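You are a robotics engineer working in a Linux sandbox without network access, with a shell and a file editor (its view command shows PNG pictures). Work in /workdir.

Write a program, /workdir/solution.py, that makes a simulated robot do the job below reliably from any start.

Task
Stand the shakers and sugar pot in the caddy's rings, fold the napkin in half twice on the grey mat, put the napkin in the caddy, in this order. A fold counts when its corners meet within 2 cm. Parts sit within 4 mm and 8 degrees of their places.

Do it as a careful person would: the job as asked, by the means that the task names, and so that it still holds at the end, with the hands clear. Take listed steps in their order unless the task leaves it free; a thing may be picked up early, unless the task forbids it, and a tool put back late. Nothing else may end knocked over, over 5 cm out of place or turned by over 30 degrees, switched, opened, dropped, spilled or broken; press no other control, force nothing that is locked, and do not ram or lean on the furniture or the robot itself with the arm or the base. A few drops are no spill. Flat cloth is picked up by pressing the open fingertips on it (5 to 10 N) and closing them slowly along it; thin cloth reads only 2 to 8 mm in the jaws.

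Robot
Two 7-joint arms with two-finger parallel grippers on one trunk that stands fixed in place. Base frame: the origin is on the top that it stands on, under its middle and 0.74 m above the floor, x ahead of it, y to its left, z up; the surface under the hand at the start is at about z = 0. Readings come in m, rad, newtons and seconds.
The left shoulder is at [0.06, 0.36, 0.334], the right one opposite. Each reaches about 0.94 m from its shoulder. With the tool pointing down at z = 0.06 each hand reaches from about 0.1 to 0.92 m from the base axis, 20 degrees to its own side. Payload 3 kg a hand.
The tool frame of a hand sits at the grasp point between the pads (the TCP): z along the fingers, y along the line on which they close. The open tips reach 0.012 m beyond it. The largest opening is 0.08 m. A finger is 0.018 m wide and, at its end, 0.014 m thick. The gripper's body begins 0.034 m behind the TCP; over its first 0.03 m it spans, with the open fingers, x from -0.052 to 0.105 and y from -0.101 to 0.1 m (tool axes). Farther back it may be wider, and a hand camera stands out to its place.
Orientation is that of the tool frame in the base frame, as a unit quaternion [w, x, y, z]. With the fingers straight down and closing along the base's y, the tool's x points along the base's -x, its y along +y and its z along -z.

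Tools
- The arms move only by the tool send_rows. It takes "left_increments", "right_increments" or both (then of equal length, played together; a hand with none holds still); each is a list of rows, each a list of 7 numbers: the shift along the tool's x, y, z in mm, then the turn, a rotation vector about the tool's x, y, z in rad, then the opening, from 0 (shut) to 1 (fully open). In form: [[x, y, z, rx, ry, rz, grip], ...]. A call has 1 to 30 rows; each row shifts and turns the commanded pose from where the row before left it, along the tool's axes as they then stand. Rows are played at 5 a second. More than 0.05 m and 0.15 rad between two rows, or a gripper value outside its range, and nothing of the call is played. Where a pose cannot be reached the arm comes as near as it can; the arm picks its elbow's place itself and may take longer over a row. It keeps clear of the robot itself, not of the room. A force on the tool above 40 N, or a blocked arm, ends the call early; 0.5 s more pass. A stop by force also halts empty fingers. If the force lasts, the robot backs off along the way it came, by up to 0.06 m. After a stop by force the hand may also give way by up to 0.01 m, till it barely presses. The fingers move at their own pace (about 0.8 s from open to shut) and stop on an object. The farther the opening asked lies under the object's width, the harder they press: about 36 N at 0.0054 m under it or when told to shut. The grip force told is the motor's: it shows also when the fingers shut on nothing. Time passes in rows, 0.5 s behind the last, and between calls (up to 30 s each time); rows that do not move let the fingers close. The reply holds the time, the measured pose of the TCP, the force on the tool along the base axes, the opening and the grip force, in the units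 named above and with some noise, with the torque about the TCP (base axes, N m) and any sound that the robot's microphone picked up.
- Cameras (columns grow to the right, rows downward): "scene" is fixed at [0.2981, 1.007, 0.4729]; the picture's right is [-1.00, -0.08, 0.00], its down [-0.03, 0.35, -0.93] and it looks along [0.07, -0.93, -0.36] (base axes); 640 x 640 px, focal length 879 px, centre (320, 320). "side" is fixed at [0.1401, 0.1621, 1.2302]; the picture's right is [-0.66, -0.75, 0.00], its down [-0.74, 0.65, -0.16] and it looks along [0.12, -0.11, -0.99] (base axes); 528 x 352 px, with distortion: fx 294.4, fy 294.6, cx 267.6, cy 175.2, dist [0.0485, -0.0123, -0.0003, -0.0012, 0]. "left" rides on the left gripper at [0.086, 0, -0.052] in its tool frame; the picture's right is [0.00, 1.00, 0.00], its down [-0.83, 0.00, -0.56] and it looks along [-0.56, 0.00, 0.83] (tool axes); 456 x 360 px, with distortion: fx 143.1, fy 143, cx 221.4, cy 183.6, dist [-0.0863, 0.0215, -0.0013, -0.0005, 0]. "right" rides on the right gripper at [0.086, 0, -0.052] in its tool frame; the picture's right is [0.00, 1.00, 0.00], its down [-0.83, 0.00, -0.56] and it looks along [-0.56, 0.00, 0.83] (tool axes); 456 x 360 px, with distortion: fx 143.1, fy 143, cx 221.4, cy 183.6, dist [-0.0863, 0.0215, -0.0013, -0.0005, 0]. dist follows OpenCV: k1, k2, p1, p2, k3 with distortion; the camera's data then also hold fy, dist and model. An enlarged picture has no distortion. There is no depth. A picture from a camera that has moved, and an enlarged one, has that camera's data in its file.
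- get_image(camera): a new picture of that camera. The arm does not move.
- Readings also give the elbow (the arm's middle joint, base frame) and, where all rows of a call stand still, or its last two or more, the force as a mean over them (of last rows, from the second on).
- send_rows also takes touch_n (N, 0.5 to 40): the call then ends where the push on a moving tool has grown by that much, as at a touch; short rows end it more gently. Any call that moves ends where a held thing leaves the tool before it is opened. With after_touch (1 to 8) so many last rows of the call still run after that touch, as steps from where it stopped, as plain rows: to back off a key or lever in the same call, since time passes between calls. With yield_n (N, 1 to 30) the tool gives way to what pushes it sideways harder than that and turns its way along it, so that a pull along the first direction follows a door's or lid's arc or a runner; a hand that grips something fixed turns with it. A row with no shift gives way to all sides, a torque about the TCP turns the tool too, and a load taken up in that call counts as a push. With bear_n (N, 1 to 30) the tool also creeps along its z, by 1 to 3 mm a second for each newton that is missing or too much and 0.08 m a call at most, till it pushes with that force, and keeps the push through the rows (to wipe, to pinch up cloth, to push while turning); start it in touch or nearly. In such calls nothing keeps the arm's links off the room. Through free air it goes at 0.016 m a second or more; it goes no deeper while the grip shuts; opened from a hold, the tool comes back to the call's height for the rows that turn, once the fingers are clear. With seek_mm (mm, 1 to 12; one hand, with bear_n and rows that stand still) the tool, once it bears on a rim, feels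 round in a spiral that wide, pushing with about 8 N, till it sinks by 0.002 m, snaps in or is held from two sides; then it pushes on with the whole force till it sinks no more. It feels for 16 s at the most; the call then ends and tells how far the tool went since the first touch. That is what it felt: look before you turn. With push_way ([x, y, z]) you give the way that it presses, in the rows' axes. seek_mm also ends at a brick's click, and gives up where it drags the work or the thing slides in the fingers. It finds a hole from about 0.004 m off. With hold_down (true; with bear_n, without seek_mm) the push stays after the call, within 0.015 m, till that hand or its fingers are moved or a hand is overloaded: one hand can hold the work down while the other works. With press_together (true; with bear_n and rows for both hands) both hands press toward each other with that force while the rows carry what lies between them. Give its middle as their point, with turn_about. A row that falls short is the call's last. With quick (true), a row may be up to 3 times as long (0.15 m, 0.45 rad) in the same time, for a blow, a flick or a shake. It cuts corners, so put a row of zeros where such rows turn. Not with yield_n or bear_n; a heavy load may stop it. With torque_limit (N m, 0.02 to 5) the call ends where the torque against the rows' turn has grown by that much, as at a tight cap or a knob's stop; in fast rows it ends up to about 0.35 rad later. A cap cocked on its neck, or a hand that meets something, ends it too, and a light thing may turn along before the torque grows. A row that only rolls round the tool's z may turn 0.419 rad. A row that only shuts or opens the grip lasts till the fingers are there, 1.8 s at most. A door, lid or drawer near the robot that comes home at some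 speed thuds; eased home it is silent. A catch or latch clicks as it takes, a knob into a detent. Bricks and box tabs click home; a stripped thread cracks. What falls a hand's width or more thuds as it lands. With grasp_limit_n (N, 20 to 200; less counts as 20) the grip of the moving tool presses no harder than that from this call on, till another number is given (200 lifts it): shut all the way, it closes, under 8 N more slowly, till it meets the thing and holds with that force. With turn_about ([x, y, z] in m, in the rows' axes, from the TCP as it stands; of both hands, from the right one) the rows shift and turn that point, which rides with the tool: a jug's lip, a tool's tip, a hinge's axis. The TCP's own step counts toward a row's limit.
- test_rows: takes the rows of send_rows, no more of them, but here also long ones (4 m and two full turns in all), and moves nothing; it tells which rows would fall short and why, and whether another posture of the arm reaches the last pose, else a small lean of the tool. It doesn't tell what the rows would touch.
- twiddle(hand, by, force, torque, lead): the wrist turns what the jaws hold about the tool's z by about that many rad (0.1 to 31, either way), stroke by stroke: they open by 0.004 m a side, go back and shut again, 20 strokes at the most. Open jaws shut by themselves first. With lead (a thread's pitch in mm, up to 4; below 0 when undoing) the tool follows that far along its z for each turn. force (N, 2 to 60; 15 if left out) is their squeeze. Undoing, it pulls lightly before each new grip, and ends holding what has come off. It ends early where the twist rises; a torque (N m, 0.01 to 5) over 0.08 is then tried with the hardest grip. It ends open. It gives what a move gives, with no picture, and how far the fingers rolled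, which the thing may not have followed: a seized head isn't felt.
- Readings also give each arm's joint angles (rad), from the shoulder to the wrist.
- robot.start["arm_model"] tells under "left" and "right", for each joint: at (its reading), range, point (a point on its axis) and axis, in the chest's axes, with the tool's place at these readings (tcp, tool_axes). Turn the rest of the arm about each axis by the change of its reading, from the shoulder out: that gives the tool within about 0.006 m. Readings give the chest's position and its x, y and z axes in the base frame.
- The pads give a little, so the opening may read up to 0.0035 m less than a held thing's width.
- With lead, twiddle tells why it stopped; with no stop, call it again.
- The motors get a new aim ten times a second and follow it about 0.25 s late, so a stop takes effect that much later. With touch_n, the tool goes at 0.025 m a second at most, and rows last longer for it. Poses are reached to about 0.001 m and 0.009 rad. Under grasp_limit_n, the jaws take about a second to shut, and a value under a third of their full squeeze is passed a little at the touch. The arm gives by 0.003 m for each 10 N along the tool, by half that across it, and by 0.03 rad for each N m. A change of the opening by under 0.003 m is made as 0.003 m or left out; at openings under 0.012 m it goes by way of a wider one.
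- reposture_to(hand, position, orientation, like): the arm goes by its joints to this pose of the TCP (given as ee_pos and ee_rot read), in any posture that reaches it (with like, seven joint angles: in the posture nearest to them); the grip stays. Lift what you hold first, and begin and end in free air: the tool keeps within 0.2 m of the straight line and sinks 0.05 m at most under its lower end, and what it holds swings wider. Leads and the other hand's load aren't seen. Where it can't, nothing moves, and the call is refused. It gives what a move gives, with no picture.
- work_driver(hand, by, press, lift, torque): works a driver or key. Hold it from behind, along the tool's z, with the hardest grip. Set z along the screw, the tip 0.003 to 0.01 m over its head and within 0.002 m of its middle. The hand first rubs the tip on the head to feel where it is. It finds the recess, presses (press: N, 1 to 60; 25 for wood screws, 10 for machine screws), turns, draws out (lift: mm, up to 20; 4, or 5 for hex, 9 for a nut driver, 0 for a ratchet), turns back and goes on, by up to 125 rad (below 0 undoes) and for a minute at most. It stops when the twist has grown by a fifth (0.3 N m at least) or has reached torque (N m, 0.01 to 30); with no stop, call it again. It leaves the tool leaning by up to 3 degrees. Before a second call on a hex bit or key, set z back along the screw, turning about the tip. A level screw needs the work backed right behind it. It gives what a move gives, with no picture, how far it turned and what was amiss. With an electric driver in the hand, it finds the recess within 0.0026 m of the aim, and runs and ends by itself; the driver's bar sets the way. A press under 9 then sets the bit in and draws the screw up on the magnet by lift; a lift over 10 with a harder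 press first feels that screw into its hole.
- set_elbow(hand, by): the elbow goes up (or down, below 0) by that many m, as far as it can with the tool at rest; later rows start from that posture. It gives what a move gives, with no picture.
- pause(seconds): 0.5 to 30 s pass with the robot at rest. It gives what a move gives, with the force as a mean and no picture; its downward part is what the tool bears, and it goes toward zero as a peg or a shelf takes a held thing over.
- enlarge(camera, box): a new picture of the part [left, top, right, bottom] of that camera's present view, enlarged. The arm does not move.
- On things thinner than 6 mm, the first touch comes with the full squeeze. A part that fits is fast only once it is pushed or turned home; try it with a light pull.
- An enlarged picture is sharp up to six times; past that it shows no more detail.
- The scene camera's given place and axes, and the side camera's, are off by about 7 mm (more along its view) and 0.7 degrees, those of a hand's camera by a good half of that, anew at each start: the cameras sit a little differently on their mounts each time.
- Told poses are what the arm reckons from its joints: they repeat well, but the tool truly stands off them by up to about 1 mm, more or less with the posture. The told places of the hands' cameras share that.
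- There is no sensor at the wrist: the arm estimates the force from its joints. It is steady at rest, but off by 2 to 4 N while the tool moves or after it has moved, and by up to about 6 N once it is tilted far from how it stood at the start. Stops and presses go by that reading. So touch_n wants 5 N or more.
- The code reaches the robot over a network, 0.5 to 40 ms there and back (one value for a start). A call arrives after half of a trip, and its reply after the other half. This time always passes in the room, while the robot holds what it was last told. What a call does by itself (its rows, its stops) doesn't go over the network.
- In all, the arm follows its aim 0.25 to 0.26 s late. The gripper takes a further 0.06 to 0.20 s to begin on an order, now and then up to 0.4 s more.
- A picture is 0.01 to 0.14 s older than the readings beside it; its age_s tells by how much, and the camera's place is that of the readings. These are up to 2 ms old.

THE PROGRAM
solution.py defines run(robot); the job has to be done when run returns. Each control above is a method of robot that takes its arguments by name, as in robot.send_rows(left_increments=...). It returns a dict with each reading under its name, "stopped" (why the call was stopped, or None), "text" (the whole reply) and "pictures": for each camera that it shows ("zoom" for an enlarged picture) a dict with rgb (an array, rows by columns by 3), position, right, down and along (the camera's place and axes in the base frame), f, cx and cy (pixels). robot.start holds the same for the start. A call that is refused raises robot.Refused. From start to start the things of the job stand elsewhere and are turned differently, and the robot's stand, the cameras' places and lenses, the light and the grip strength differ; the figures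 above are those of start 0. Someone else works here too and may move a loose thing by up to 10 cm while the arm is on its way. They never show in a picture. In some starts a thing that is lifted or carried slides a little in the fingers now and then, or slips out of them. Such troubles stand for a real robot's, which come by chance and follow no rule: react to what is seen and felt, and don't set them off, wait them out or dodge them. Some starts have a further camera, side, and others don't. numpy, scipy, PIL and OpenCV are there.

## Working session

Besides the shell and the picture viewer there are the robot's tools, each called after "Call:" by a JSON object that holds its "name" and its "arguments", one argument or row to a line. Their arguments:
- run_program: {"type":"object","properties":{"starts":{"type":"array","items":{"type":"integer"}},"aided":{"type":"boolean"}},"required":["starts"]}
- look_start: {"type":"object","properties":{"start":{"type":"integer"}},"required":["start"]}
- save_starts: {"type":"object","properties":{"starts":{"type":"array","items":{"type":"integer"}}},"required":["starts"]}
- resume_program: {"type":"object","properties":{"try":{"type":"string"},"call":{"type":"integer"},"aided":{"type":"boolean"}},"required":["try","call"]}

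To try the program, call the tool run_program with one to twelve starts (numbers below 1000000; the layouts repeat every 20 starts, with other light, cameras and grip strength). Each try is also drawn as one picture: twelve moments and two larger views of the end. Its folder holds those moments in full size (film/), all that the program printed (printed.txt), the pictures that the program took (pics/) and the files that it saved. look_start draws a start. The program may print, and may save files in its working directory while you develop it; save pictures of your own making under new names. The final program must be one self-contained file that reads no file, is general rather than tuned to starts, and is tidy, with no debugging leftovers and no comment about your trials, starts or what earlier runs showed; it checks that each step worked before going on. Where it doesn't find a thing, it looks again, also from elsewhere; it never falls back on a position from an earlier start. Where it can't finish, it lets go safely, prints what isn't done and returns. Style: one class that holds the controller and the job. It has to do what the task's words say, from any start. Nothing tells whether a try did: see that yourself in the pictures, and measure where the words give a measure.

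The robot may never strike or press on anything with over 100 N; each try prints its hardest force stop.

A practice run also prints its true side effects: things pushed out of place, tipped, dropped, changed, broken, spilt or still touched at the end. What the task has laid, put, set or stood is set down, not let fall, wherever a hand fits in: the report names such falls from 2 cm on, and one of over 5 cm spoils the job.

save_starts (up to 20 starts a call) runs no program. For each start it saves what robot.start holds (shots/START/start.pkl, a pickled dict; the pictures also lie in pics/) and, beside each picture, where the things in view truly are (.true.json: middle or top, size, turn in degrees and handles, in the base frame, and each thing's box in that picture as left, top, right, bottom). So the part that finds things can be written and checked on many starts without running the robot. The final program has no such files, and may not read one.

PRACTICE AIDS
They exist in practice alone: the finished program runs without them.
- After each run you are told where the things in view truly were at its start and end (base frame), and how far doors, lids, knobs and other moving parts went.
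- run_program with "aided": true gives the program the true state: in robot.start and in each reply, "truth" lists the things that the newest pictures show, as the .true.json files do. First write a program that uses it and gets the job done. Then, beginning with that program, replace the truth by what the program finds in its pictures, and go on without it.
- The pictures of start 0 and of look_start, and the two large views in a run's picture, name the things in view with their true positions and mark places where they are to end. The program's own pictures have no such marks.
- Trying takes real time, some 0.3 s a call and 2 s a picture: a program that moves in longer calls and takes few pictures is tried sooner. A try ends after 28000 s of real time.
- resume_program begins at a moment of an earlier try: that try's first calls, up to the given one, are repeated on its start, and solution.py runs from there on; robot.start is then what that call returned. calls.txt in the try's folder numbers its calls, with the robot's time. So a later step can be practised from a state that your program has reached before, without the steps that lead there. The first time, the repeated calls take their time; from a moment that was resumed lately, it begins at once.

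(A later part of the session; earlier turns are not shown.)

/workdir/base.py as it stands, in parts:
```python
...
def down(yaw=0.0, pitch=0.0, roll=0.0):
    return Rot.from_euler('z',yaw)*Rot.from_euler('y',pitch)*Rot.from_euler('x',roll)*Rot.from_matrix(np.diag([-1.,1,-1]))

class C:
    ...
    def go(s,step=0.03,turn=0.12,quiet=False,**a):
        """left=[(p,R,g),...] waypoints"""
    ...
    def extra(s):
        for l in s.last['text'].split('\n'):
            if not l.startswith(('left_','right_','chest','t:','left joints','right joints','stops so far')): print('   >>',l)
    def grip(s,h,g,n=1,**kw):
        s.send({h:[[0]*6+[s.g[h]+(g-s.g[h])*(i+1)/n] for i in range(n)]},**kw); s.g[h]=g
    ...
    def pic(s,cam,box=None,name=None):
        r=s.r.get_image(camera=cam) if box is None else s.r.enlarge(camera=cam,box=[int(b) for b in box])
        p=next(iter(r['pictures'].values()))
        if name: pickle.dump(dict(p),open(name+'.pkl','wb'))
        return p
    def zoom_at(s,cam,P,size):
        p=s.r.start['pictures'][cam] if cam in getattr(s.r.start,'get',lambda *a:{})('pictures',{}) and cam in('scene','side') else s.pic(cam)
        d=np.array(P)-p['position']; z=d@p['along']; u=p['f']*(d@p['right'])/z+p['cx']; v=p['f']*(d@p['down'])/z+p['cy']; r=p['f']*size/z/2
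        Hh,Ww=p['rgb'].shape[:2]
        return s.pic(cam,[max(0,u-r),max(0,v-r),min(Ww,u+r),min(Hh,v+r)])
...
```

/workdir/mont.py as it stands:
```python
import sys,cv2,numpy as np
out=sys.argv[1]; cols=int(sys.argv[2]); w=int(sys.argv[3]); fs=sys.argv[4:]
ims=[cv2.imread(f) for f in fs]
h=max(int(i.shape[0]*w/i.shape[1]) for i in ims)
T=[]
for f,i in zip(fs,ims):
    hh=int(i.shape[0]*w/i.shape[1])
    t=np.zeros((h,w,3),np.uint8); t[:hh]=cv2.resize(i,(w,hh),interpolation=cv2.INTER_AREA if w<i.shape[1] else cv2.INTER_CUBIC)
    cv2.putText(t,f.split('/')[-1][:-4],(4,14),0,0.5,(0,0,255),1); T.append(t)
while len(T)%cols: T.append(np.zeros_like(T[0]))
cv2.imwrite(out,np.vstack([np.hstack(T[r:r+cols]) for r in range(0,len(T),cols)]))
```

View /workdir/v/m.png

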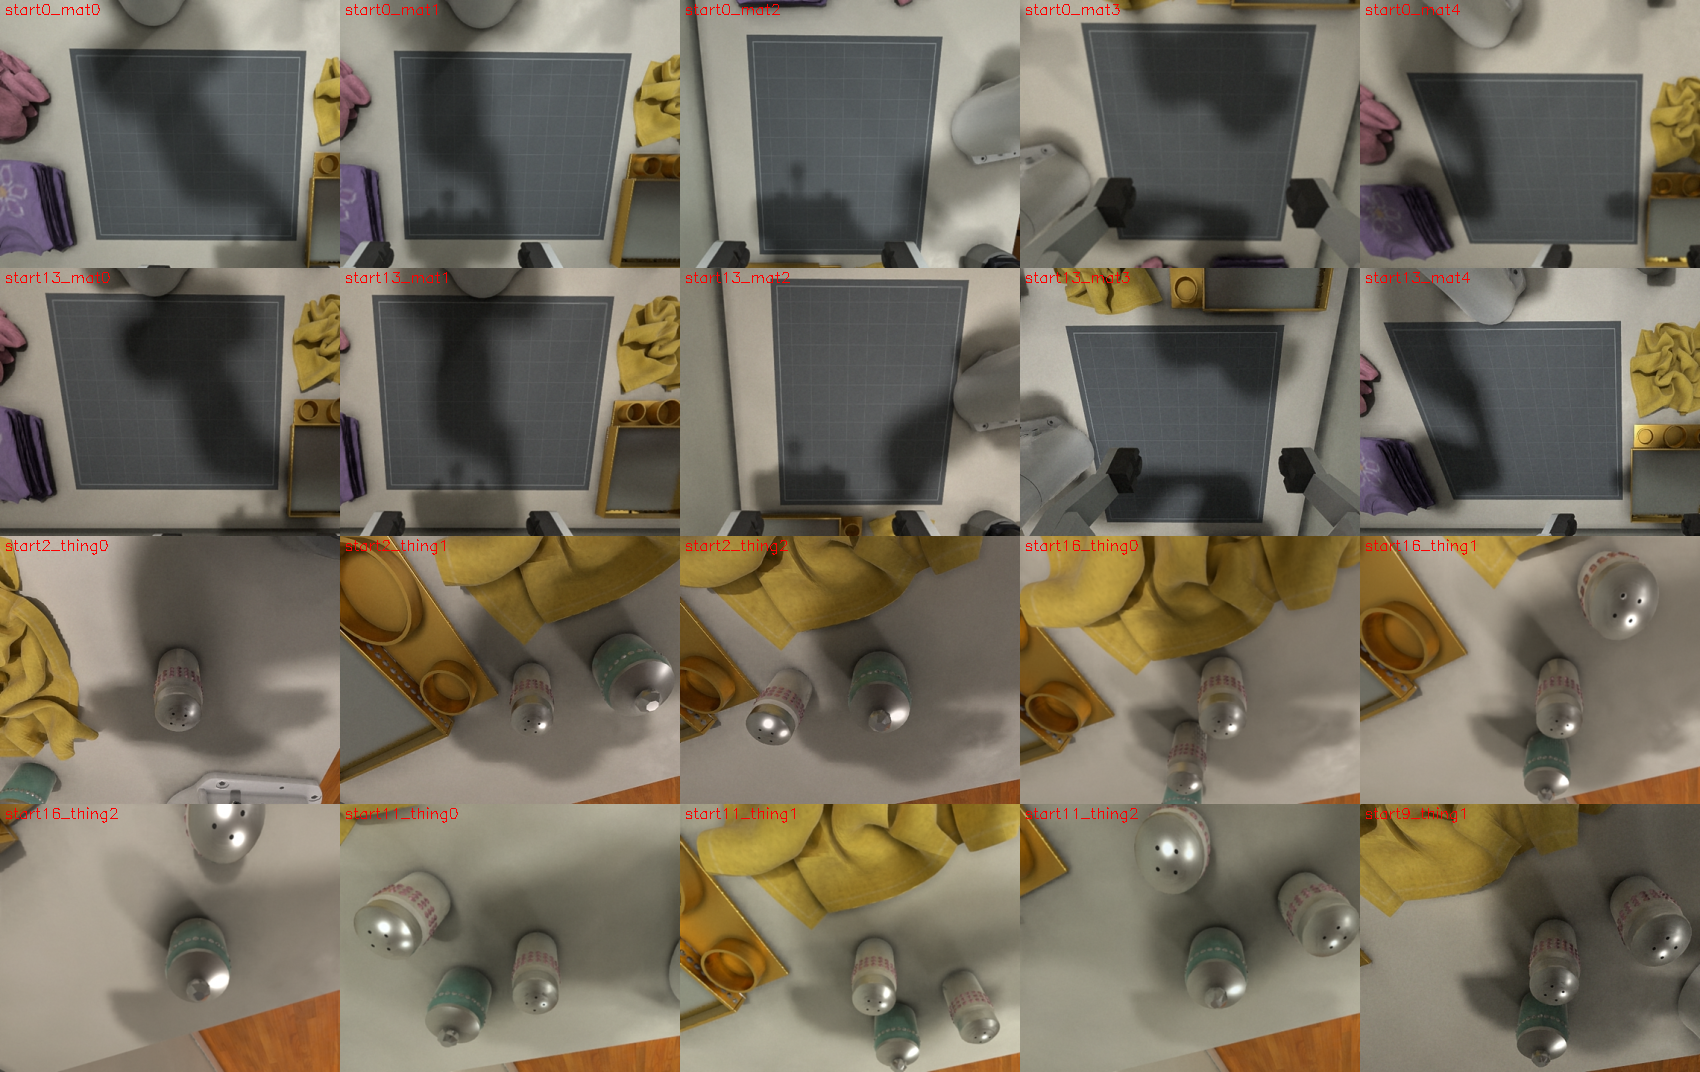

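```bash
mkdir -p /workdir/src && cd /workdir && cat > src/00_head.py <<'EOF'
"""Set the caddy: shakers and sugar pot into their rings, then the napkin, folded twice, into the tray."""
import cv2
import numpy as np
from scipy import ndimage
from scipy.optimize import least_squares, minimize
from scipy.spatial.transform import Rotation

HANDS = ("left", "right")
UP = np.array([0.0, 0.0, 1.0])
EOF
cat > src/10_geom.py <<'EOF'


# ---------------------------------------------------------------- geometry

def unit(v):
    v = np.asarray(v, float)
    return v / (np.linalg.norm(v, axis=-1, keepdims=True) + 1e-12)


def length(v):
    return float(np.linalg.norm(v))


def heading(v):
    return float(np.arctan2(v[1], v[0]))


def direction(angle):
    return np.stack([np.cos(angle), np.sin(angle)], -1)


def left_of(v):
    return np.array([-v[1], v[0]])


def wrap(angle):
    return (angle + np.pi) % (2 * np.pi) - np.pi


def at(xy, z):
    """Points of the plane, put at a height."""
    xy = np.asarray(xy, float)[..., :2]
    return np.concatenate([xy, np.broadcast_to(z, xy.shape[:-1])[..., None]], -1)


def pointing_down(yaw=0.0, pitch=0.0):
    """Tool orientation; its back faces yaw (the camera the other way) and the wrist leans back by pitch."""
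    return Rotation.from_euler("ZY", [yaw, pitch]) * Rotation.from_matrix(np.diag([-1.0, 1.0, -1.0]))


def leaning(rot, angle, toward):
    """The same tool orientation with the wrist leant toward a level direction."""
    return Rotation.from_rotvec(angle * at(left_of(unit(toward)), 0.0)) * rot


def rectangle(box):
    """Corners, anticlockwise, of (x, y, angle, length, width)."""
    along = direction(box[2])
    signs = np.array([[-1, -1], [1, -1], [1, 1], [-1, 1]]) / 2
    return np.array(box[:2]) + signs[:, :1] * box[3] * along + signs[:, 1:] * box[4] * left_of(along)


def bounding_box(points):
    """Smallest (x, y, angle, length, width) round some points, with the angle nearest to the base's x."""
    centre, size, angle = cv2.minAreaRect(np.float32(points) * 1000)
    quarters = round(angle / 90)
    size = size[::-1] if quarters % 2 else size
    return np.array([centre[0] / 1000, centre[1] / 1000, np.radians(angle - 90 * quarters),
                     size[0] / 1000, size[1] / 1000])
EOF
cat > src/20_pics.py <<'EOF'


# ---------------------------------------------------------------- pictures

def make_view(picture, mount=np.zeros(6)):
    """A picture with its camera, corrected by the mount's error (shift, turn) in the camera's own axes."""
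    axes = np.array([picture["right"], picture["down"], picture["along"]], float).T
    return {"picture": picture, "rgb": np.float32(picture["rgb"]), "f": picture["f"],
            "centre": np.array([picture["cx"], picture["cy"]]) - 0.5,
            "eye": np.array(picture["position"]) + axes @ mount[:3],
            "axes": axes @ Rotation.from_rotvec(mount[3:]).as_matrix()}


def project(view, points):
    local = (points - view["eye"]) @ view["axes"]
    return view["f"] * local[..., :2] / np.maximum(local[..., 2:], 1e-4) + view["centre"]


def on_plane(view, pixels, z=0.0):
    rays = at((pixels - view["centre"]) / view["f"], 1.0) @ view["axes"].T
    return (view["eye"] + rays * ((z - view["eye"][2]) / rays[..., 2:]))[..., :2]


def sample(image, pixels):
    """The picture's values at any array of pixel places; NaN outside of it."""
    flat = np.float32(np.clip(pixels, -1e4, 1e4)).reshape(-1, 2)
    padded = np.concatenate([flat, np.zeros((-len(flat) % 1024, 2), np.float32)]).reshape(-1, 1024, 2)
    values = cv2.remap(image, padded, None, cv2.INTER_LINEAR, borderMode=cv2.BORDER_CONSTANT,
                       borderValue=(np.nan,) * 4)
    return values.reshape((-1,) + image.shape[2:])[:len(flat)].reshape(pixels.shape[:-1] + image.shape[2:])


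def floor_grid(low, high, cell):
    return np.stack(np.meshgrid(np.arange(low[0], high[0], cell), np.arange(low[1], high[1], cell),
                                indexing="ij"), -1)


def log_colour(view, blur):
    return np.log(cv2.GaussianBlur(view["rgb"], (0, 0), blur) + 6.0)


def largest_blob(mask):
    labels, count = ndimage.label(mask)
    if count == 0:
        return mask
    return labels == 1 + np.argmax(np.bincount(labels.ravel())[1:])


def disc(radius):
    return cv2.getStructuringElement(cv2.MORPH_ELLIPSE, (2 * radius + 1, 2 * radius + 1))


def opened(mask, radius):
    return cv2.morphologyEx(np.uint8(mask), cv2.MORPH_OPEN, disc(radius)) > 0


def closed(mask, radius):
    return cv2.morphologyEx(np.uint8(mask), cv2.MORPH_CLOSE, disc(radius)) > 0


def steps_across(view, image, points, normals, reach, least):
    """Pixels where the image rises most steeply near 3D points along their normals, and which were found."""
    offsets = np.arange(-reach, reach + 1e-6, 0.0005)
    profiles = sample(image, project(view, points[:, None] + offsets[:, None] * normals[:, None]))
    slopes = np.nan_to_num(profiles[:, 4:] - profiles[:, :-4])
    best = np.clip(np.argmax(slopes, 1), 1, slopes.shape[1] - 2)
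    before, peak, after = (slopes[np.arange(len(best)), best + k] for k in (-1, 0, 1))
    shift = np.clip((after - before) / (2 * (2 * peak - before - after) + 1e-9), -1, 1)
    found = (peak > least) & (peak >= np.maximum(before, after))
    return project(view, points + (offsets[best + 2] + 0.0005 * shift)[:, None] * normals), found


# ---------------------------------------------------------------- the mat, and the cameras' mounts

def find_mat(view):
    """The big patch that is bluer than the table, as a box; None if there is none."""
    grid = floor_grid((0.0, -0.8), (0.85, 0.3), 0.003)
    colour = sample(log_colour(view, 1.5), project(view, at(grid, 0.0)))
    blue, green = colour[..., 2] - colour[..., 0], colour[..., 1] - (colour[..., 0] + colour[..., 2]) / 2
    plain = (np.abs(blue) < 0.45) & (np.abs(green) < 0.16)
    if plain.sum() < 5000:
        return None
    level = cv2.threshold(np.uint8((blue[plain] + 0.5) * 255), 0, 255, cv2.THRESH_OTSU)[0] / 255 - 0.5
    blob = largest_blob(opened(closed(plain & (blue > level), 2), 12))
    if blob.sum() < 5000:
        return None
    box = bounding_box(grid[blob])
    return box if blob.sum() * 0.003 ** 2 > 0.7 * box[3] * box[4] else None


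def fit_mounts(pictures, mat):
    """Fit the mat's box and each hand camera's mount to the mat's edges in (hand, picture) pairs."""
    def mount(x, hand):
        return x[5:11] if hand == "left" else x[11:17]

    def sides(box):
        corners = rectangle(box)
        edges = np.roll(corners, -1, 0) - corners
        return corners, edges, unit(edges[:, ::-1] * [1, -1])

    def misses(x, seen):
        corners, _, normals = sides(x[:5])
        off = [((on_plane(make_view(picture, mount(x, hand)), pixels) - corners[side]) * normals[side]).sum(1)
               for hand, picture, pixels, side in seen]
        return np.concatenate(off + [x[5:] * np.tile([0.05] * 3 + [0.03] * 3, 2)]) * 1000

    x = np.r_[mat, np.zeros(12)]
    side = np.repeat(np.arange(4), 40)
    part = np.tile(np.linspace(0.04, 0.96, 40), 4)[:, None]
    for reach in (0.03, 0.01, 0.004):
        corners, edges, normals = sides(x[:5])
        seen = []
        for hand, picture in pictures:
            view = make_view(picture, mount(x, hand))
            grey = cv2.GaussianBlur(view["rgb"].mean(2), (0, 0), 0.8)
            pixels, found = steps_across(view, grey, at(corners[side] + part * edges[side], 0.0),
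                                         at(normals[side], 0.0), reach, 8.0)
            seen.append((hand, {**picture, "rgb": 0}, pixels[found], side[found]))
        x = least_squares(misses, x, args=(seen,), loss="soft_l1" if reach > 0.02 else "cauchy",
                          f_scale=reach * 120, x_scale=0.003, max_nfev=25).x
    share = np.sum(np.abs(misses(x, seen)[:-12]) < 1.0) / (len(side) * len(pictures))
    return x[:5], {hand: mount(x, hand) for hand in HANDS}, share
EOF
cat > t_cal.py <<'EOF'
import glob,pickle,time
for f in sorted(glob.glob('/workdir/src/[0-3]*.py')): exec(open(f).read())
np.set_printoptions(precision=2,suppress=True,linewidth=200)
out={}
for d in sorted(glob.glob('runs/018*')):
    P=[pickle.load(open(f'{d}/mat{i}.pkl','rb')) for i in range(5)]
    b=[find_mat(make_view(p)) for p in P]; t=time.time()
    mat,m,sh=fit_mounts([(p['hand'],p) for p in P],b[0])
    print(d[9:],[None if x is None else int(1000*np.abs(rectangle(x)-rectangle(mat)).max()) for x in b],mat*1000,m['left']*1000,m['right']*1000,'%.2f %.1fs'%(sh,time.time()-t))
    out[d]=m
pickle.dump(out,open('mounts018.pkl','wb'))
EOF
python t_cal.py
```

```text
start0 [14, 8, 7, 10, 8] [ 400.8  -284.86    2.42  449.92  539.81] [-2.47  1.67  3.   -7.73  1.2  -6.37] [ 4.46  2.27  9.99  4.11  3.92 -5.4 ] 0.93 0.2s
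start11 [11, 11, 14, 8, 8] [ 399.74 -283.51    1.06  449.05  538.78] [-3.59 -0.9  -1.41 -5.15  1.09 -7.69] [ 3.14 -6.43 -4.6   1.47 -2.69 -2.21] 0.93 0.4s
start12 [7, 12, 9, 7, 10] [ 399.94 -286.05    0.42  449.02  538.97] [-4.02 -0.01  6.81  5.62  8.28  0.23] [-5.27 -0.83 -7.28 -2.55  7.99  9.13] 0.93 0.4s
start13 [7, 5, 7, 10, 19] [ 349.63 -334.57   -0.07  450.21  539.97] [-1.3  -0.67 -6.1   0.11 -6.17  3.  ] [-2.8   0.3   7.23  1.55  3.76  0.99] 0.92 0.2s
start16 [7, 13, 9, 5, 8] [ 399.71 -284.95   -0.79  449.94  540.15] [-1.91 -3.52  5.67 -0.63  3.84  0.51] [-2.86 -2.14  5.09 -2.28 -5.24 -6.41] 0.91 0.2s
start18 [3, 3, 7, 13, 12] [ 399.36 -284.54   -3.24  449.42  539.22] [-0.82 -4.19 -5.91 -7.79 -5.39  9.9 ] [-5.29 -3.01  1.28 -0.25  5.45  8.37] 0.78 0.3s
start2 [6, 9, 8, 9, 9] [ 399.63 -284.17    2.1   449.42  539.41] [ 3.59 -0.63  7.9   6.81 -1.06 -5.33] [-0.   -0.38 -2.38 -0.99  4.14  0.22] 0.92 0.2s
start9 [12, 6, 6, 6, 3] [ 399.32 -284.56   -0.84  449.67  539.23] [-1.46 -0.02  7.4   1.39 -2.79 -2.65] [ 2.   -1.37  6.36 -2.79  2.39  6.84] 0.94 0.2s
```

```bash
cd /workdir && cat > lib.py <<'EOF'
import glob,pickle,time,sys,json
for f in sorted(glob.glob('/workdir/src/[0-4]*.py')): exec(compile(open(f).read(),f,'exec'))
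np.set_printoptions(precision=2,suppress=True,linewidth=200)
M18=pickle.load(open('/workdir/mounts018.pkl','rb'))
def V18(s,n):
    d=f'runs/018_start{s}'; p=pickle.load(open(f'/workdir/{d}/{n}.pkl','rb')); return make_view(p,M18[d][p['hand']])
def top(v,lo,hi,cell,z=0.0): return np.uint8(np.nan_to_num(sample(v['rgb'],project(v,at(floor_grid(lo,hi,cell),z)))))
def save(ims,cols,name='/workdir/v/m.png'):
    h=max(i.shape[0] for i in ims); w=max(i.shape[1] for i in ims)
    T=[np.pad(i if i.ndim==3 else np.dstack([i]*3),((0,h-i.shape[0]),(0,w-i.shape[1]),(0,0))) for i in ims]
    while len(T)%cols: T.append(T[0]*0)
    cv2.imwrite(name,np.uint8(np.vstack([np.hstack(T[r:r+cols]) for r in range(0,len(T),cols)]))[...,::-1])
EOF
cat > t.py <<'EOF'
from lib import *
ims=[]
for s,n in((0,'rings0'),(0,'caddy0'),(18,'rings0')):
    im=top(V18(s,n),(0.385,0.0),(0.475,0.25),0.0002,0.026).copy()
    for y in np.arange(0.0,0.25,0.01): cv2.line(im,(int(y/0.0002+.5),220),(int(y/0.0002+.5),230),(0,0,255),1)
    for x in np.arange(0.39,0.475,0.01): cv2.line(im,(620,int((x-.385)/0.0002+.5)),(630,int((x-.385)/0.0002+.5)),(0,0,255),1)
    ims.append(im)
save(ims,1)
EOF
python t.py
```

```text
(no output)
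```

View /workdir/v/m.png

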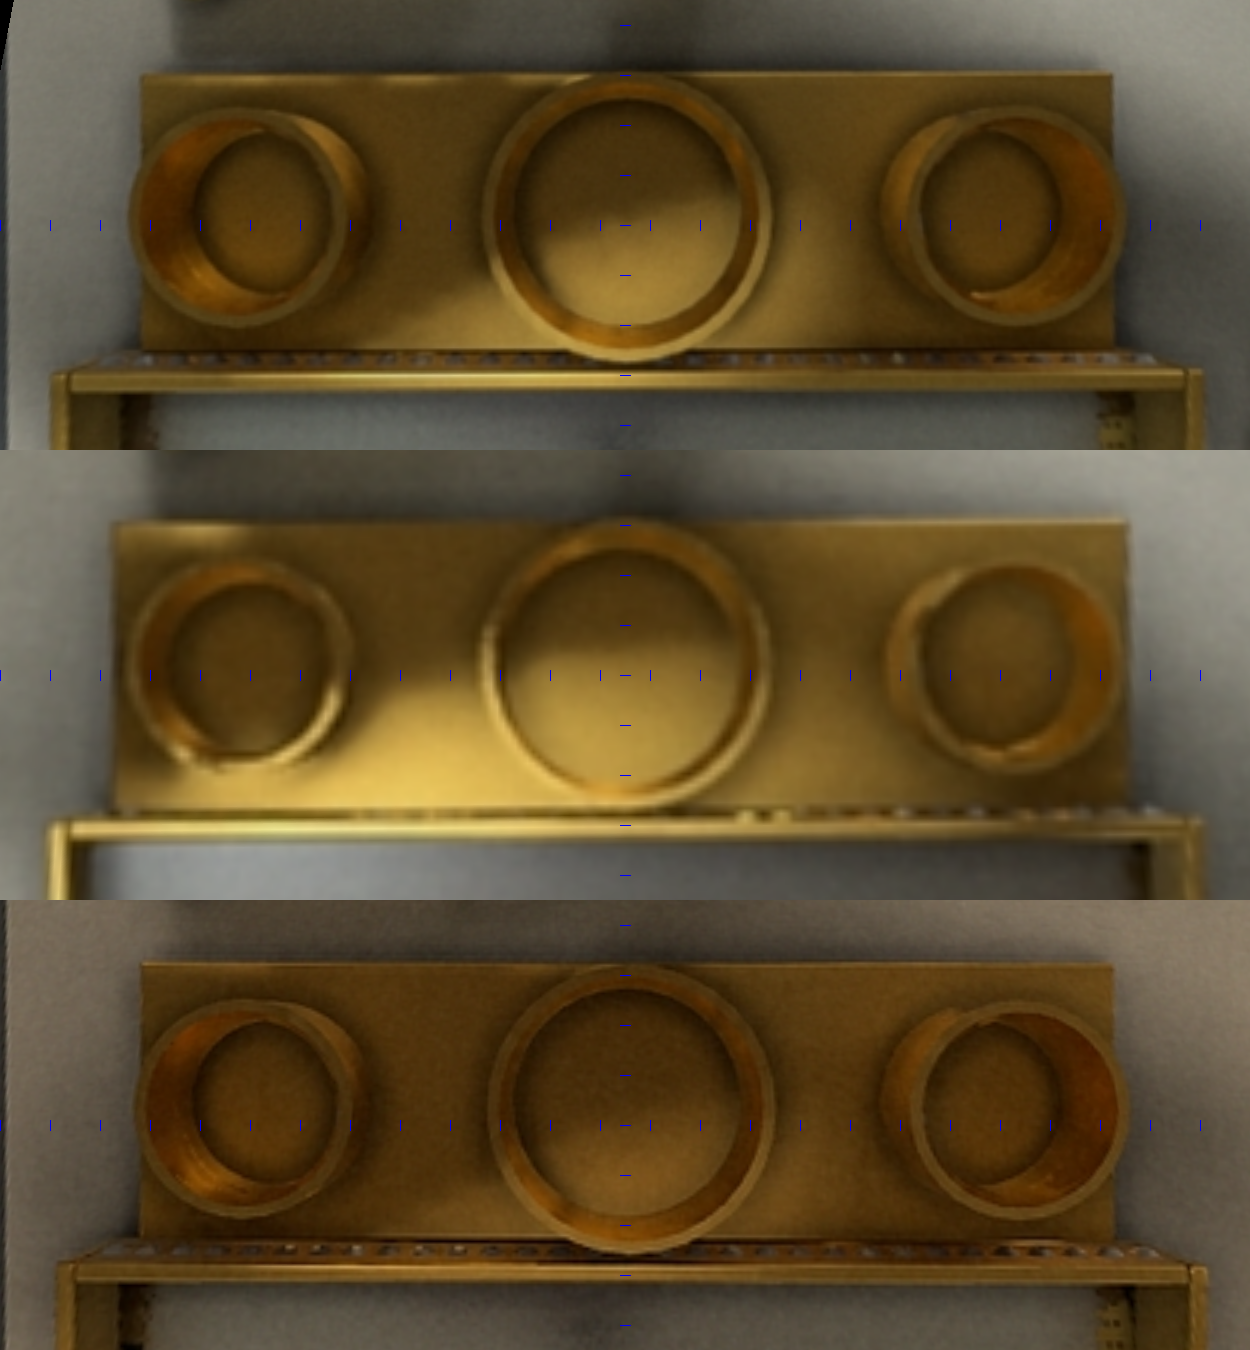

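```bash
cd /workdir
cat > e.py <<'EOF'
def run(robot):
    c=C(robot); r='right'
    for i,p in enumerate(([0.137,0.21,0.04],[0.249,0.316,0.04])):
        q=robot.start['pictures']['scene']; uv=project(q,np.array([p]))[0]
        z=c.pic('scene',[uv[0]-55,uv[1]-55,uv[0]+55,uv[1]+55],'s%d'%i)
    c.go(quiet=True,left=([0.42,0.56,0.3],down(0)),right=([0.45,0.1,0.2],down(0)))
    p=np.array([0.464,0.287,0.037]); R=down(1.0,-0.3)
    c.go(quiet=True,right=[([p[0],p[1],0.15],R),([p[0],p[1],0.052],R)]); c.pic(r,[150,120,290,300]); c.grip(r,0,3,grasp_limit_n=25); print(c.last['right_grip_width'],c.last['right_gripper_force']); c.extra()
    c.go(quiet=True,right=([p[0],p[1],0.11],R)); c.pic(r,[150,120,290,300])
    c.go(quiet=True,right=([0.428,0.2027,0.1],R)); c.pic(r,[150,90,290,300])
    c.go(right=([0.428,0.2027,0.08],R)); c.go(right=([0.428,0.2027,0.05],R),touch_n=6); c.grip(r,0.8,2); c.go(right=([0.428,0.2027,0.13],R)); c.pic(r,[150,90,290,300])
    p=np.array([0.249,0.316,0.037]); R=down(1.3,-0.15)
    c.go(quiet=True,right=[([p[0],p[1],0.15],R,1),([p[0],p[1],0.052],R)]); c.pic(r,[150,120,290,300]); c.grip(r,0,3,grasp_limit_n=25); print(c.last['right_grip_width'],c.last['right_gripper_force'])
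    c.go(quiet=True,right=([p[0],p[1],0.15],R)); c.pic(r,[150,120,290,300])
    R=down(1.57,-0.15); c.go(quiet=True,right=[([0.428,0.125,0.15],R),([0.428,0.125,0.1],R)]); c.pic(r,[150,90,290,300])
    c.go(right=([0.428,0.125,0.08],R)); c.go(right=([0.428,0.125,0.05],R),touch_n=6); c.grip(r,0.9,2); c.go(right=([0.428,0.125,0.13],R)); c.pic(r,[150,90,290,300])
EOF
cat base.py e.py > solution.py
```

```text
(no output)
```

Call:
{"name": "run_program", "arguments": {
  "starts": [0],
  "aided": true
}}

```text
start 0: the program ran to its end; ended at 31 s after 27 calls; force stops 0; side effects: none; picture: runs/019_start0/film.png
truly, at the start (base frame, m): shaker middle [0.137, 0.21, 0.037], turned 102.0 degrees; shaker middle [0.464, 0.287, 0.037], turned 108.0 degrees; sugar pot middle [0.249, 0.316, 0.037], turned 91.0 degrees; napkin middle [0.276, 0.108, 0.014], its own corners [[0.219, 0.187, 0.001], [0.19, 0.031, 0.001], [0.351, 0.022, 0.001], [0.353, 0.205, 0.001]], 30% lying open; grey mat top [0.4, -0.285, 0.0], turned 90.0 degrees; caddy top [0.575, 0.125, 0.005], turned 90.0 degrees; caddy middle [0.544, 0.125, 0.013], turned 90.0 degrees
truly, at the end (base frame, m): shaker middle [0.137, 0.21, 0.037], turned 102.0 degrees; shaker middle [0.428, 0.203, 0.042], turned 108.0 degrees; sugar pot middle [0.249, 0.316, 0.037], turned 91.0 degrees; napkin middle [0.276, 0.108, 0.014], its own corners [[0.219, 0.187, 0.001], [0.19, 0.031, 0.001], [0.351, 0.022, 0.001], [0.353, 0.205, 0.001]], 30% lying open; grey mat top [0.4, -0.285, 0.0], turned 90.0 degrees; caddy top [0.575, 0.125, 0.005], turned 90.0 degrees; caddy middle [0.544, 0.125, 0.013], turned 90.0 degrees
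0.032 21.5
go right [0.428  0.2027 0.08  ] err [1.  0.  0.8] F [-1.4, -0.9, -0.6] w 0.032 None t 11.2 q [ 0.76  0.66  0.2   1.93 -0.38  0.27  0.26]
go right [0.428  0.2027 0.05  ] err [-0.1  0.5  7.2] F [-1.0, 1.2, 0.5] w 0.032 stopped in row 1 (right hand): the force on the tool changed by as much as was asked; the commanded pose now lies on the row's line, as far along as the tool got t 13.0 q [ 0.79  0.72  0.18  1.91 -0.4   0.24  0.28]
   >> stopped in row 1 (right hand): the force on the tool changed by as much as was asked; the commanded pose now lies on the row's line, as far along as the tool got
go right [0.428  0.2027 0.13  ] err [ 0.7 -0.8 -0.7] F [-0.2, 0.1, 0.2] w 0.064 None t 15.3 q [ 0.71  0.56  0.27  1.96 -0.34  0.36  0.22]
0.0 6.5
go right [0.428 0.125 0.08 ] err [0.7 0.7 0.2] F [-1.6, 1.9, 1.1] w 0.0 None t 26.3 q [ 0.18  0.7   0.71  2.03 -0.68  0.53 -0.25]
go right [0.428 0.125 0.05 ] err [ 0.7  0.5 -0.3] F [-0.3, -0.1, 0.3] w 0.0 None t 28.1 q [ 0.23  0.76  0.65  2.01 -0.72  0.48 -0.22]
go right [0.428 0.125 0.13 ] err [ 1.  -0.2  0.2] F [-0.4, -0.3, 0.4] w 0.072 None t 30.7 q [ 0.11  0.61  0.8   2.06 -0.58  0.6  -0.3 ]
```

```bash
cd /workdir && R=$(ls -d runs/* | tail -1); python mont.py v/m.png 4 400 $(ls $R/pics/*zoom.png | tail -8); cp v/m.png v/b.png; cat > t.py <<EOF
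from lib import *
ims=[]
for i,c in enumerate(([0.137,0.21],[0.249,0.316])):
    v=make_view(pickle.load(open('$R/s%d.pkl'%i,'rb'))); d=unit(np.array(c)-v['eye'][:2]); n=left_of(d)
    g=floor_grid((-0.1,-0.05),(0.03,0.05),0.0002); P=at(c-g[...,1:]*n,-g[...,0]); print(np.degrees(np.arctan2(v['eye'][2]-0.04,length(v['eye'][:2]-c))))
    im=np.uint8(np.nan_to_num(sample(v['rgb'],project(v,P)))).copy()
    for k in range(0,650,50): cv2.line(im,(0,k),(20,k),(0,0,255),1); cv2.line(im,(k,0),(k,20),(0,0,255),1)
    ims.append(im)
save(ims,2)
EOF
python t.py
```

```text
28.030592436811986
32.00158257030331
```

View /workdir/v/m.png

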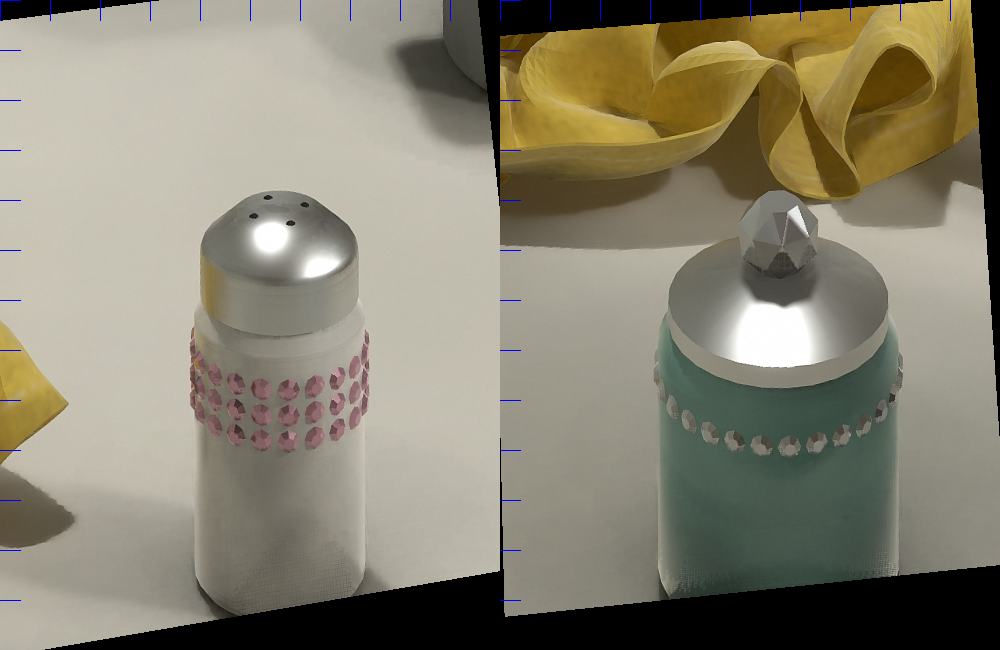

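View /workdir/v/b.png

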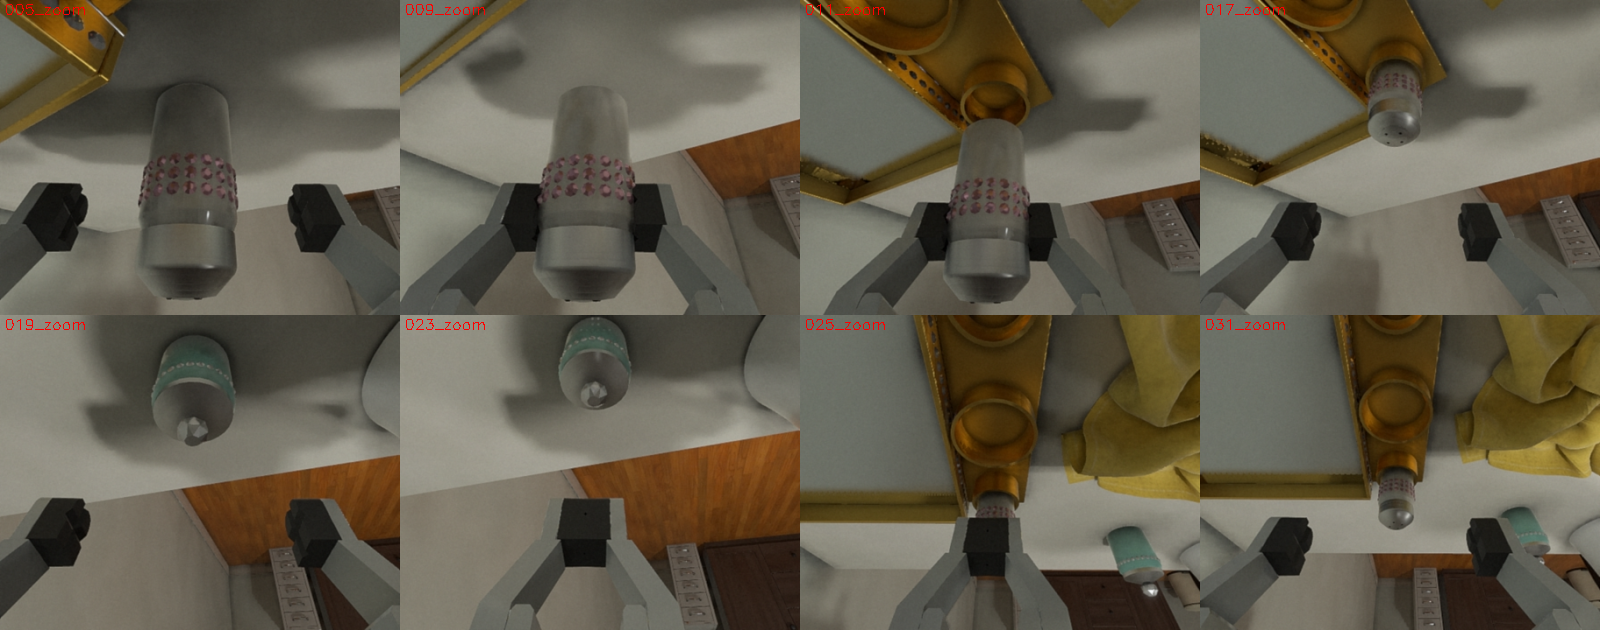

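```bash
cd /workdir && cat > e.py <<'EOF'
def rows_to(c,h,ws):
    p,R=c.cmd[h]; rows=[]
    for q,Q in ws:
        rows.append([float(v) for v in list(R.inv().apply(np.array(q)-p)*1000)+list((R.inv()*Q).as_rotvec())+[0.7]]); p,R=np.array(q),Q
    return rows
def run(robot):
    c=C(robot); h='right'
    c.go(quiet=True,left=([0.42,0.56,0.3],down(0)),right=([0.35,0.15,0.2],down(0)))
    p=np.array([0.131,0.253,0.046]); b=np.arctan2(0.36-p[1],0.06-p[0]); first=True
    for dy in(-0.5,0,0.4):
        for t in (0,0.2,0.4,0.6):
            R=down(b+dy,-t); t0=time.time()
            r=robot.test_rows(right_increments=rows_to(c,h,[(p+[0.05,-0.05,0.12],R),(p+[0,0,0.07],R),(p,R)]))
            if first: print({k:v for k,v in r.items() if k not in('truth','text')}); first=False
            print('%.1f %.1f'%(dy,t),'%.1fs'%(time.time()-t0),r['text'][:260].replace('\n',' | '))
    p=np.array([0.249,0.316,0.046])
    for y in(1.3,2.0,2.9):
        R=down(y,-0.15); r=robot.test_rows(right_increments=rows_to(c,h,[(p+[0,0,0.07],R),(p,R)])); print(y,r['text'][:260].replace('\n',' | '))
    R=down(1.3,-0.15); c.go(right=[(p+[0,0,0.1],R),(p+[0,0,0.03],R)]); print(c.last['text']); print(list(c.last.keys()))
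EOF
cat base.py e.py > solution.py
```

```text
(no output)
```

Call:
{"name": "run_program", "arguments": {
  "starts": [12],
  "aided": true
}}

```text
start 12: the program ran to its end; ended at 7 s after 17 calls; force stops 0; side effects: none; picture: runs/020_start12/film.png
truly, at the start (base frame, m): shaker middle [0.131, 0.253, 0.037], turned 100.0 degrees; shaker middle [0.294, 0.264, 0.037], turned 99.0 degrees; sugar pot middle [0.385, 0.342, 0.037], turned 108.0 degrees; napkin middle [0.276, 0.108, 0.014], its own corners [[0.219, 0.187, 0.001], [0.19, 0.031, 0.001], [0.351, 0.022, 0.001], [0.353, 0.205, 0.001]], 30% lying open; grey mat top [0.4, -0.285, 0.0], turned 90.0 degrees; caddy top [0.575, 0.125, 0.005], turned 90.0 degrees; caddy middle [0.544, 0.125, 0.013], turned 90.0 degrees
truly, at the end (base frame, m): shaker middle [0.131, 0.253, 0.037], turned 100.0 degrees; shaker middle [0.294, 0.264, 0.037], turned 99.0 degrees; sugar pot middle [0.385, 0.342, 0.037], turned 108.0 degrees; napkin middle [0.276, 0.108, 0.014], its own corners [[0.219, 0.187, 0.001], [0.19, 0.031, 0.001], [0.351, 0.022, 0.001], [0.353, 0.205, 0.001]], 30% lying open; grey mat top [0.4, -0.285, 0.0], turned 90.0 degrees; caddy top [0.575, 0.125, 0.005], turned 90.0 degrees; caddy middle [0.544, 0.125, 0.013], turned 90.0 degrees
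about the base axes)
0.4 0.4 0.7s right hand would fall short: row 3 (row 3: the arm would meet the robot's body; short by 0.048 m and 0.0 rad; no clear posture reaches the last pose from here; it does with the tool turned by [0.244, 0.052, -0.07] rad about the base axes)
0.4 0.6 0.8s right hand would fall short: row 3 (row 3: the arm would meet the robot's body; short by 0.047 m and 0.0 rad; no clear posture reaches the last pose from here; it does with the tool turned by [0.175, -0.122, -0.14] rad about the base axes)
1.3 right hand would fall short: row 1, 2 (row 1: the arm would meet the robot's body; short by 0.007 m and 0.035 rad; no clear posture reaches the last pose from here; it does with the tool turned by [0.07, 0.244, 0.035] rad about the base axes)
2.0 every row is in reach
2.9 every row is in reach
go right [0.249 0.316 0.076] err [-0.9 -0.9 43.5] F [0.4, 0.2, 0.6] w 0.0799 None t 7.0 q [ 0.67  0.84  0.74  1.68 -0.77  0.76  0.44]
   >> right hand out of reach, approached as far as the arm can: row 13 (row 13: the arm would meet the robot's body; short by 0.02 m and 0.0 rad)
t: 7.0
left_ee_pos: [0.4194, 0.559, 0.2996]
left_ee_rot: [0.0, -0.001, 1.0, 0.0]
left_ft_force: [-2.7, 0.8, 0.1]
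left_moment: [-0.15, -0.25, -0.16]
left_grip_width: 0.0799
left_gripper_force: 0.0
left_joint angles: [-0.55, -0.377, 0.042, 2.555, 0.019, 0.962, -0.52]
left_elbow: [0.0282, 0.336, 0.6579]
right_ee_pos: [0.2481, 0.3151, 0.1195]
right_ee_rot: [0.06, -0.603, 0.794, 0.045]
right_ft_force: [0.4, 0.2, 0.6]
right_moment: [0.01, 0.02, 0.23]
right_grip_width: 0.0799
right_gripper_force: 0.1
right_joint angles: [0.67, 0.838, 0.737, 1.677, -0.77, 0.764, 0.442]
right_elbow: [0.242, -0.1451, 0.4999]
right hand out of reach, approached as far as the arm can: row 13 (row 13: the arm would meet the robot's body; short by 0.02 m and 0.0 rad)
right joints allow a turn about the tool's z of: [0.873, -4.189]
chest position: [0.0, 0.0001, 0.334]
chest axes: [[1.0, 0.0, -0.0001], [0.0, 1.0, 0.0], [0.0001, 0.0, 1.0]]
['stopped', 'text', 't', 'left_ee_pos', 'left_ee_rot', 'left_ft_force', 'left_moment', 'left_grip_width', 'left_gripper_force', 'left_joint angles', 'left_elbow', 'right_ee_pos', 'right_ee_rot', 'right_ft_force', 'right_moment', 'right_grip_width', 'right_gripper_force', 'right_joint angles', 'right_elbow', 'right hand out of reach, approached as far as the arm can', "right joints allow a turn about the tool's z of", 'chest position', 'chest axes', 'truth', 'pictures']
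```

```bash
cd /workdir && head -12 runs/020_start12/printed.txt | cut -c1-330; python -c "
import pickle;S=pickle.load(open('shots/12/start.pkl','rb'));print(S.keys());print(S['arm_model'].keys(), S['arm_model']['left'].keys())"; python mont.py v/m.png 2 640 runs/020_start12/pics/000_scene.png runs/020_start12/film/$(ls runs/020_start12/film | tail -1)
```

```text
{'stopped': None, 'right hand would fall short': 'row 2, 3 (row 2: the arm would meet the other arm; short by 0.083 m and 0.0 rad; no clear posture reaches the last pose from here)', 'pictures': {}}
-0.5 0.0 0.4s right hand would fall short: row 2, 3 (row 2: the arm would meet the other arm; short by 0.083 m and 0.0 rad; no clear posture reaches the last pose from here)
-0.5 0.2 0.4s right hand would fall short: row 2, 3 (row 2: the arm would meet the other arm; short by 0.042 m and 0.0 rad; no clear posture reaches the last pose from here; it does with the tool turned by [0.332, 0.401, 0.07] rad about the base axes)
-0.5 0.4 0.6s right hand would fall short: row 2, 3 (row 2: the arm would meet the robot's body; short by 0.005 m and 0.0 rad; no clear posture reaches the last pose from here; it does with the tool turned by [0.175, 0.192, 0.07] rad about the base axes)
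-0.5 0.6 0.8s right hand would fall short: row 2, 3 (row 2: the arm would meet the robot's body; short by 0.008 m and 0.0 rad; no clear posture reaches the last pose from here; it does with the tool turned by [-0.017, 0.209, 0.14] rad about the base axes)
0.0 0.0 0.9s right hand would fall short: row 2, 3 (row 2: the arm would meet the other arm; short by 0.083 m and 0.0 rad; no clear posture reaches the last pose from here; it does with the tool turned by [0.436, 0.297, 0.0] rad about the base axes)
0.0 0.2 0.6s right hand would fall short: row 2, 3 (row 2: the arm would meet the other arm; short by 0.032 m and 0.0 rad; no clear posture reaches the last pose from here; it does with the tool turned by [0.105, 0.506, 0.07] rad about the base axes)
0.0 0.4 0.7s right hand would fall short: row 3 (row 3: the arm would meet the robot's body; short by 0.047 m and 0.0 rad; no clear posture reaches the last pose from here; it does with the tool turned by [0.052, 0.244, 0.07] rad about the base axes)
0.0 0.6 0.1s every row is in reach
0.4 0.0 0.7s right hand would fall short: row 2, 3 (row 2: the arm would meet the other arm; short by 0.083 m and 0.0 rad; no clear posture reaches the last pose from here)
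0.4 0.2 0.9s right hand would fall short: row 2, 3 (row 2: the arm would meet the other arm; short by 0.032 m and 0.0 rad; no clear posture reaches the last pose from here; it does with the tool turned by [0.506, 0.105, -0.07] rad about the base axes)
0.4 0.4 0.7s right hand would fall short: row 3 (row 3: the arm would meet the robot's body; short by 0.048 m and 0.0 rad; no clear posture reaches the last pose from here; it does with the tool turned by [0.244, 0.052, -0.07] rad about the base axes)
dict_keys(['stopped', 'text', 't', 'left_ee_pos', 'left_ee_rot', 'left_ft_force', 'left_moment', 'left_grip_width', 'left_gripper_force', 'left_joint angles', 'left_elbow', 'right_ee_pos', 'right_ee_rot', 'right_ft_force', 'right_moment', 'right_grip_width', 'right_gripper_force', 'right_joint angles', 'right_elbow', 'chest position', 'chest axes', 'pictures', 'arm_model'])
dict_keys(['left', 'right']) dict_keys(['at', 'range', 'point', 'axis', 'slides', 'tcp', 'tool_axes'])
```

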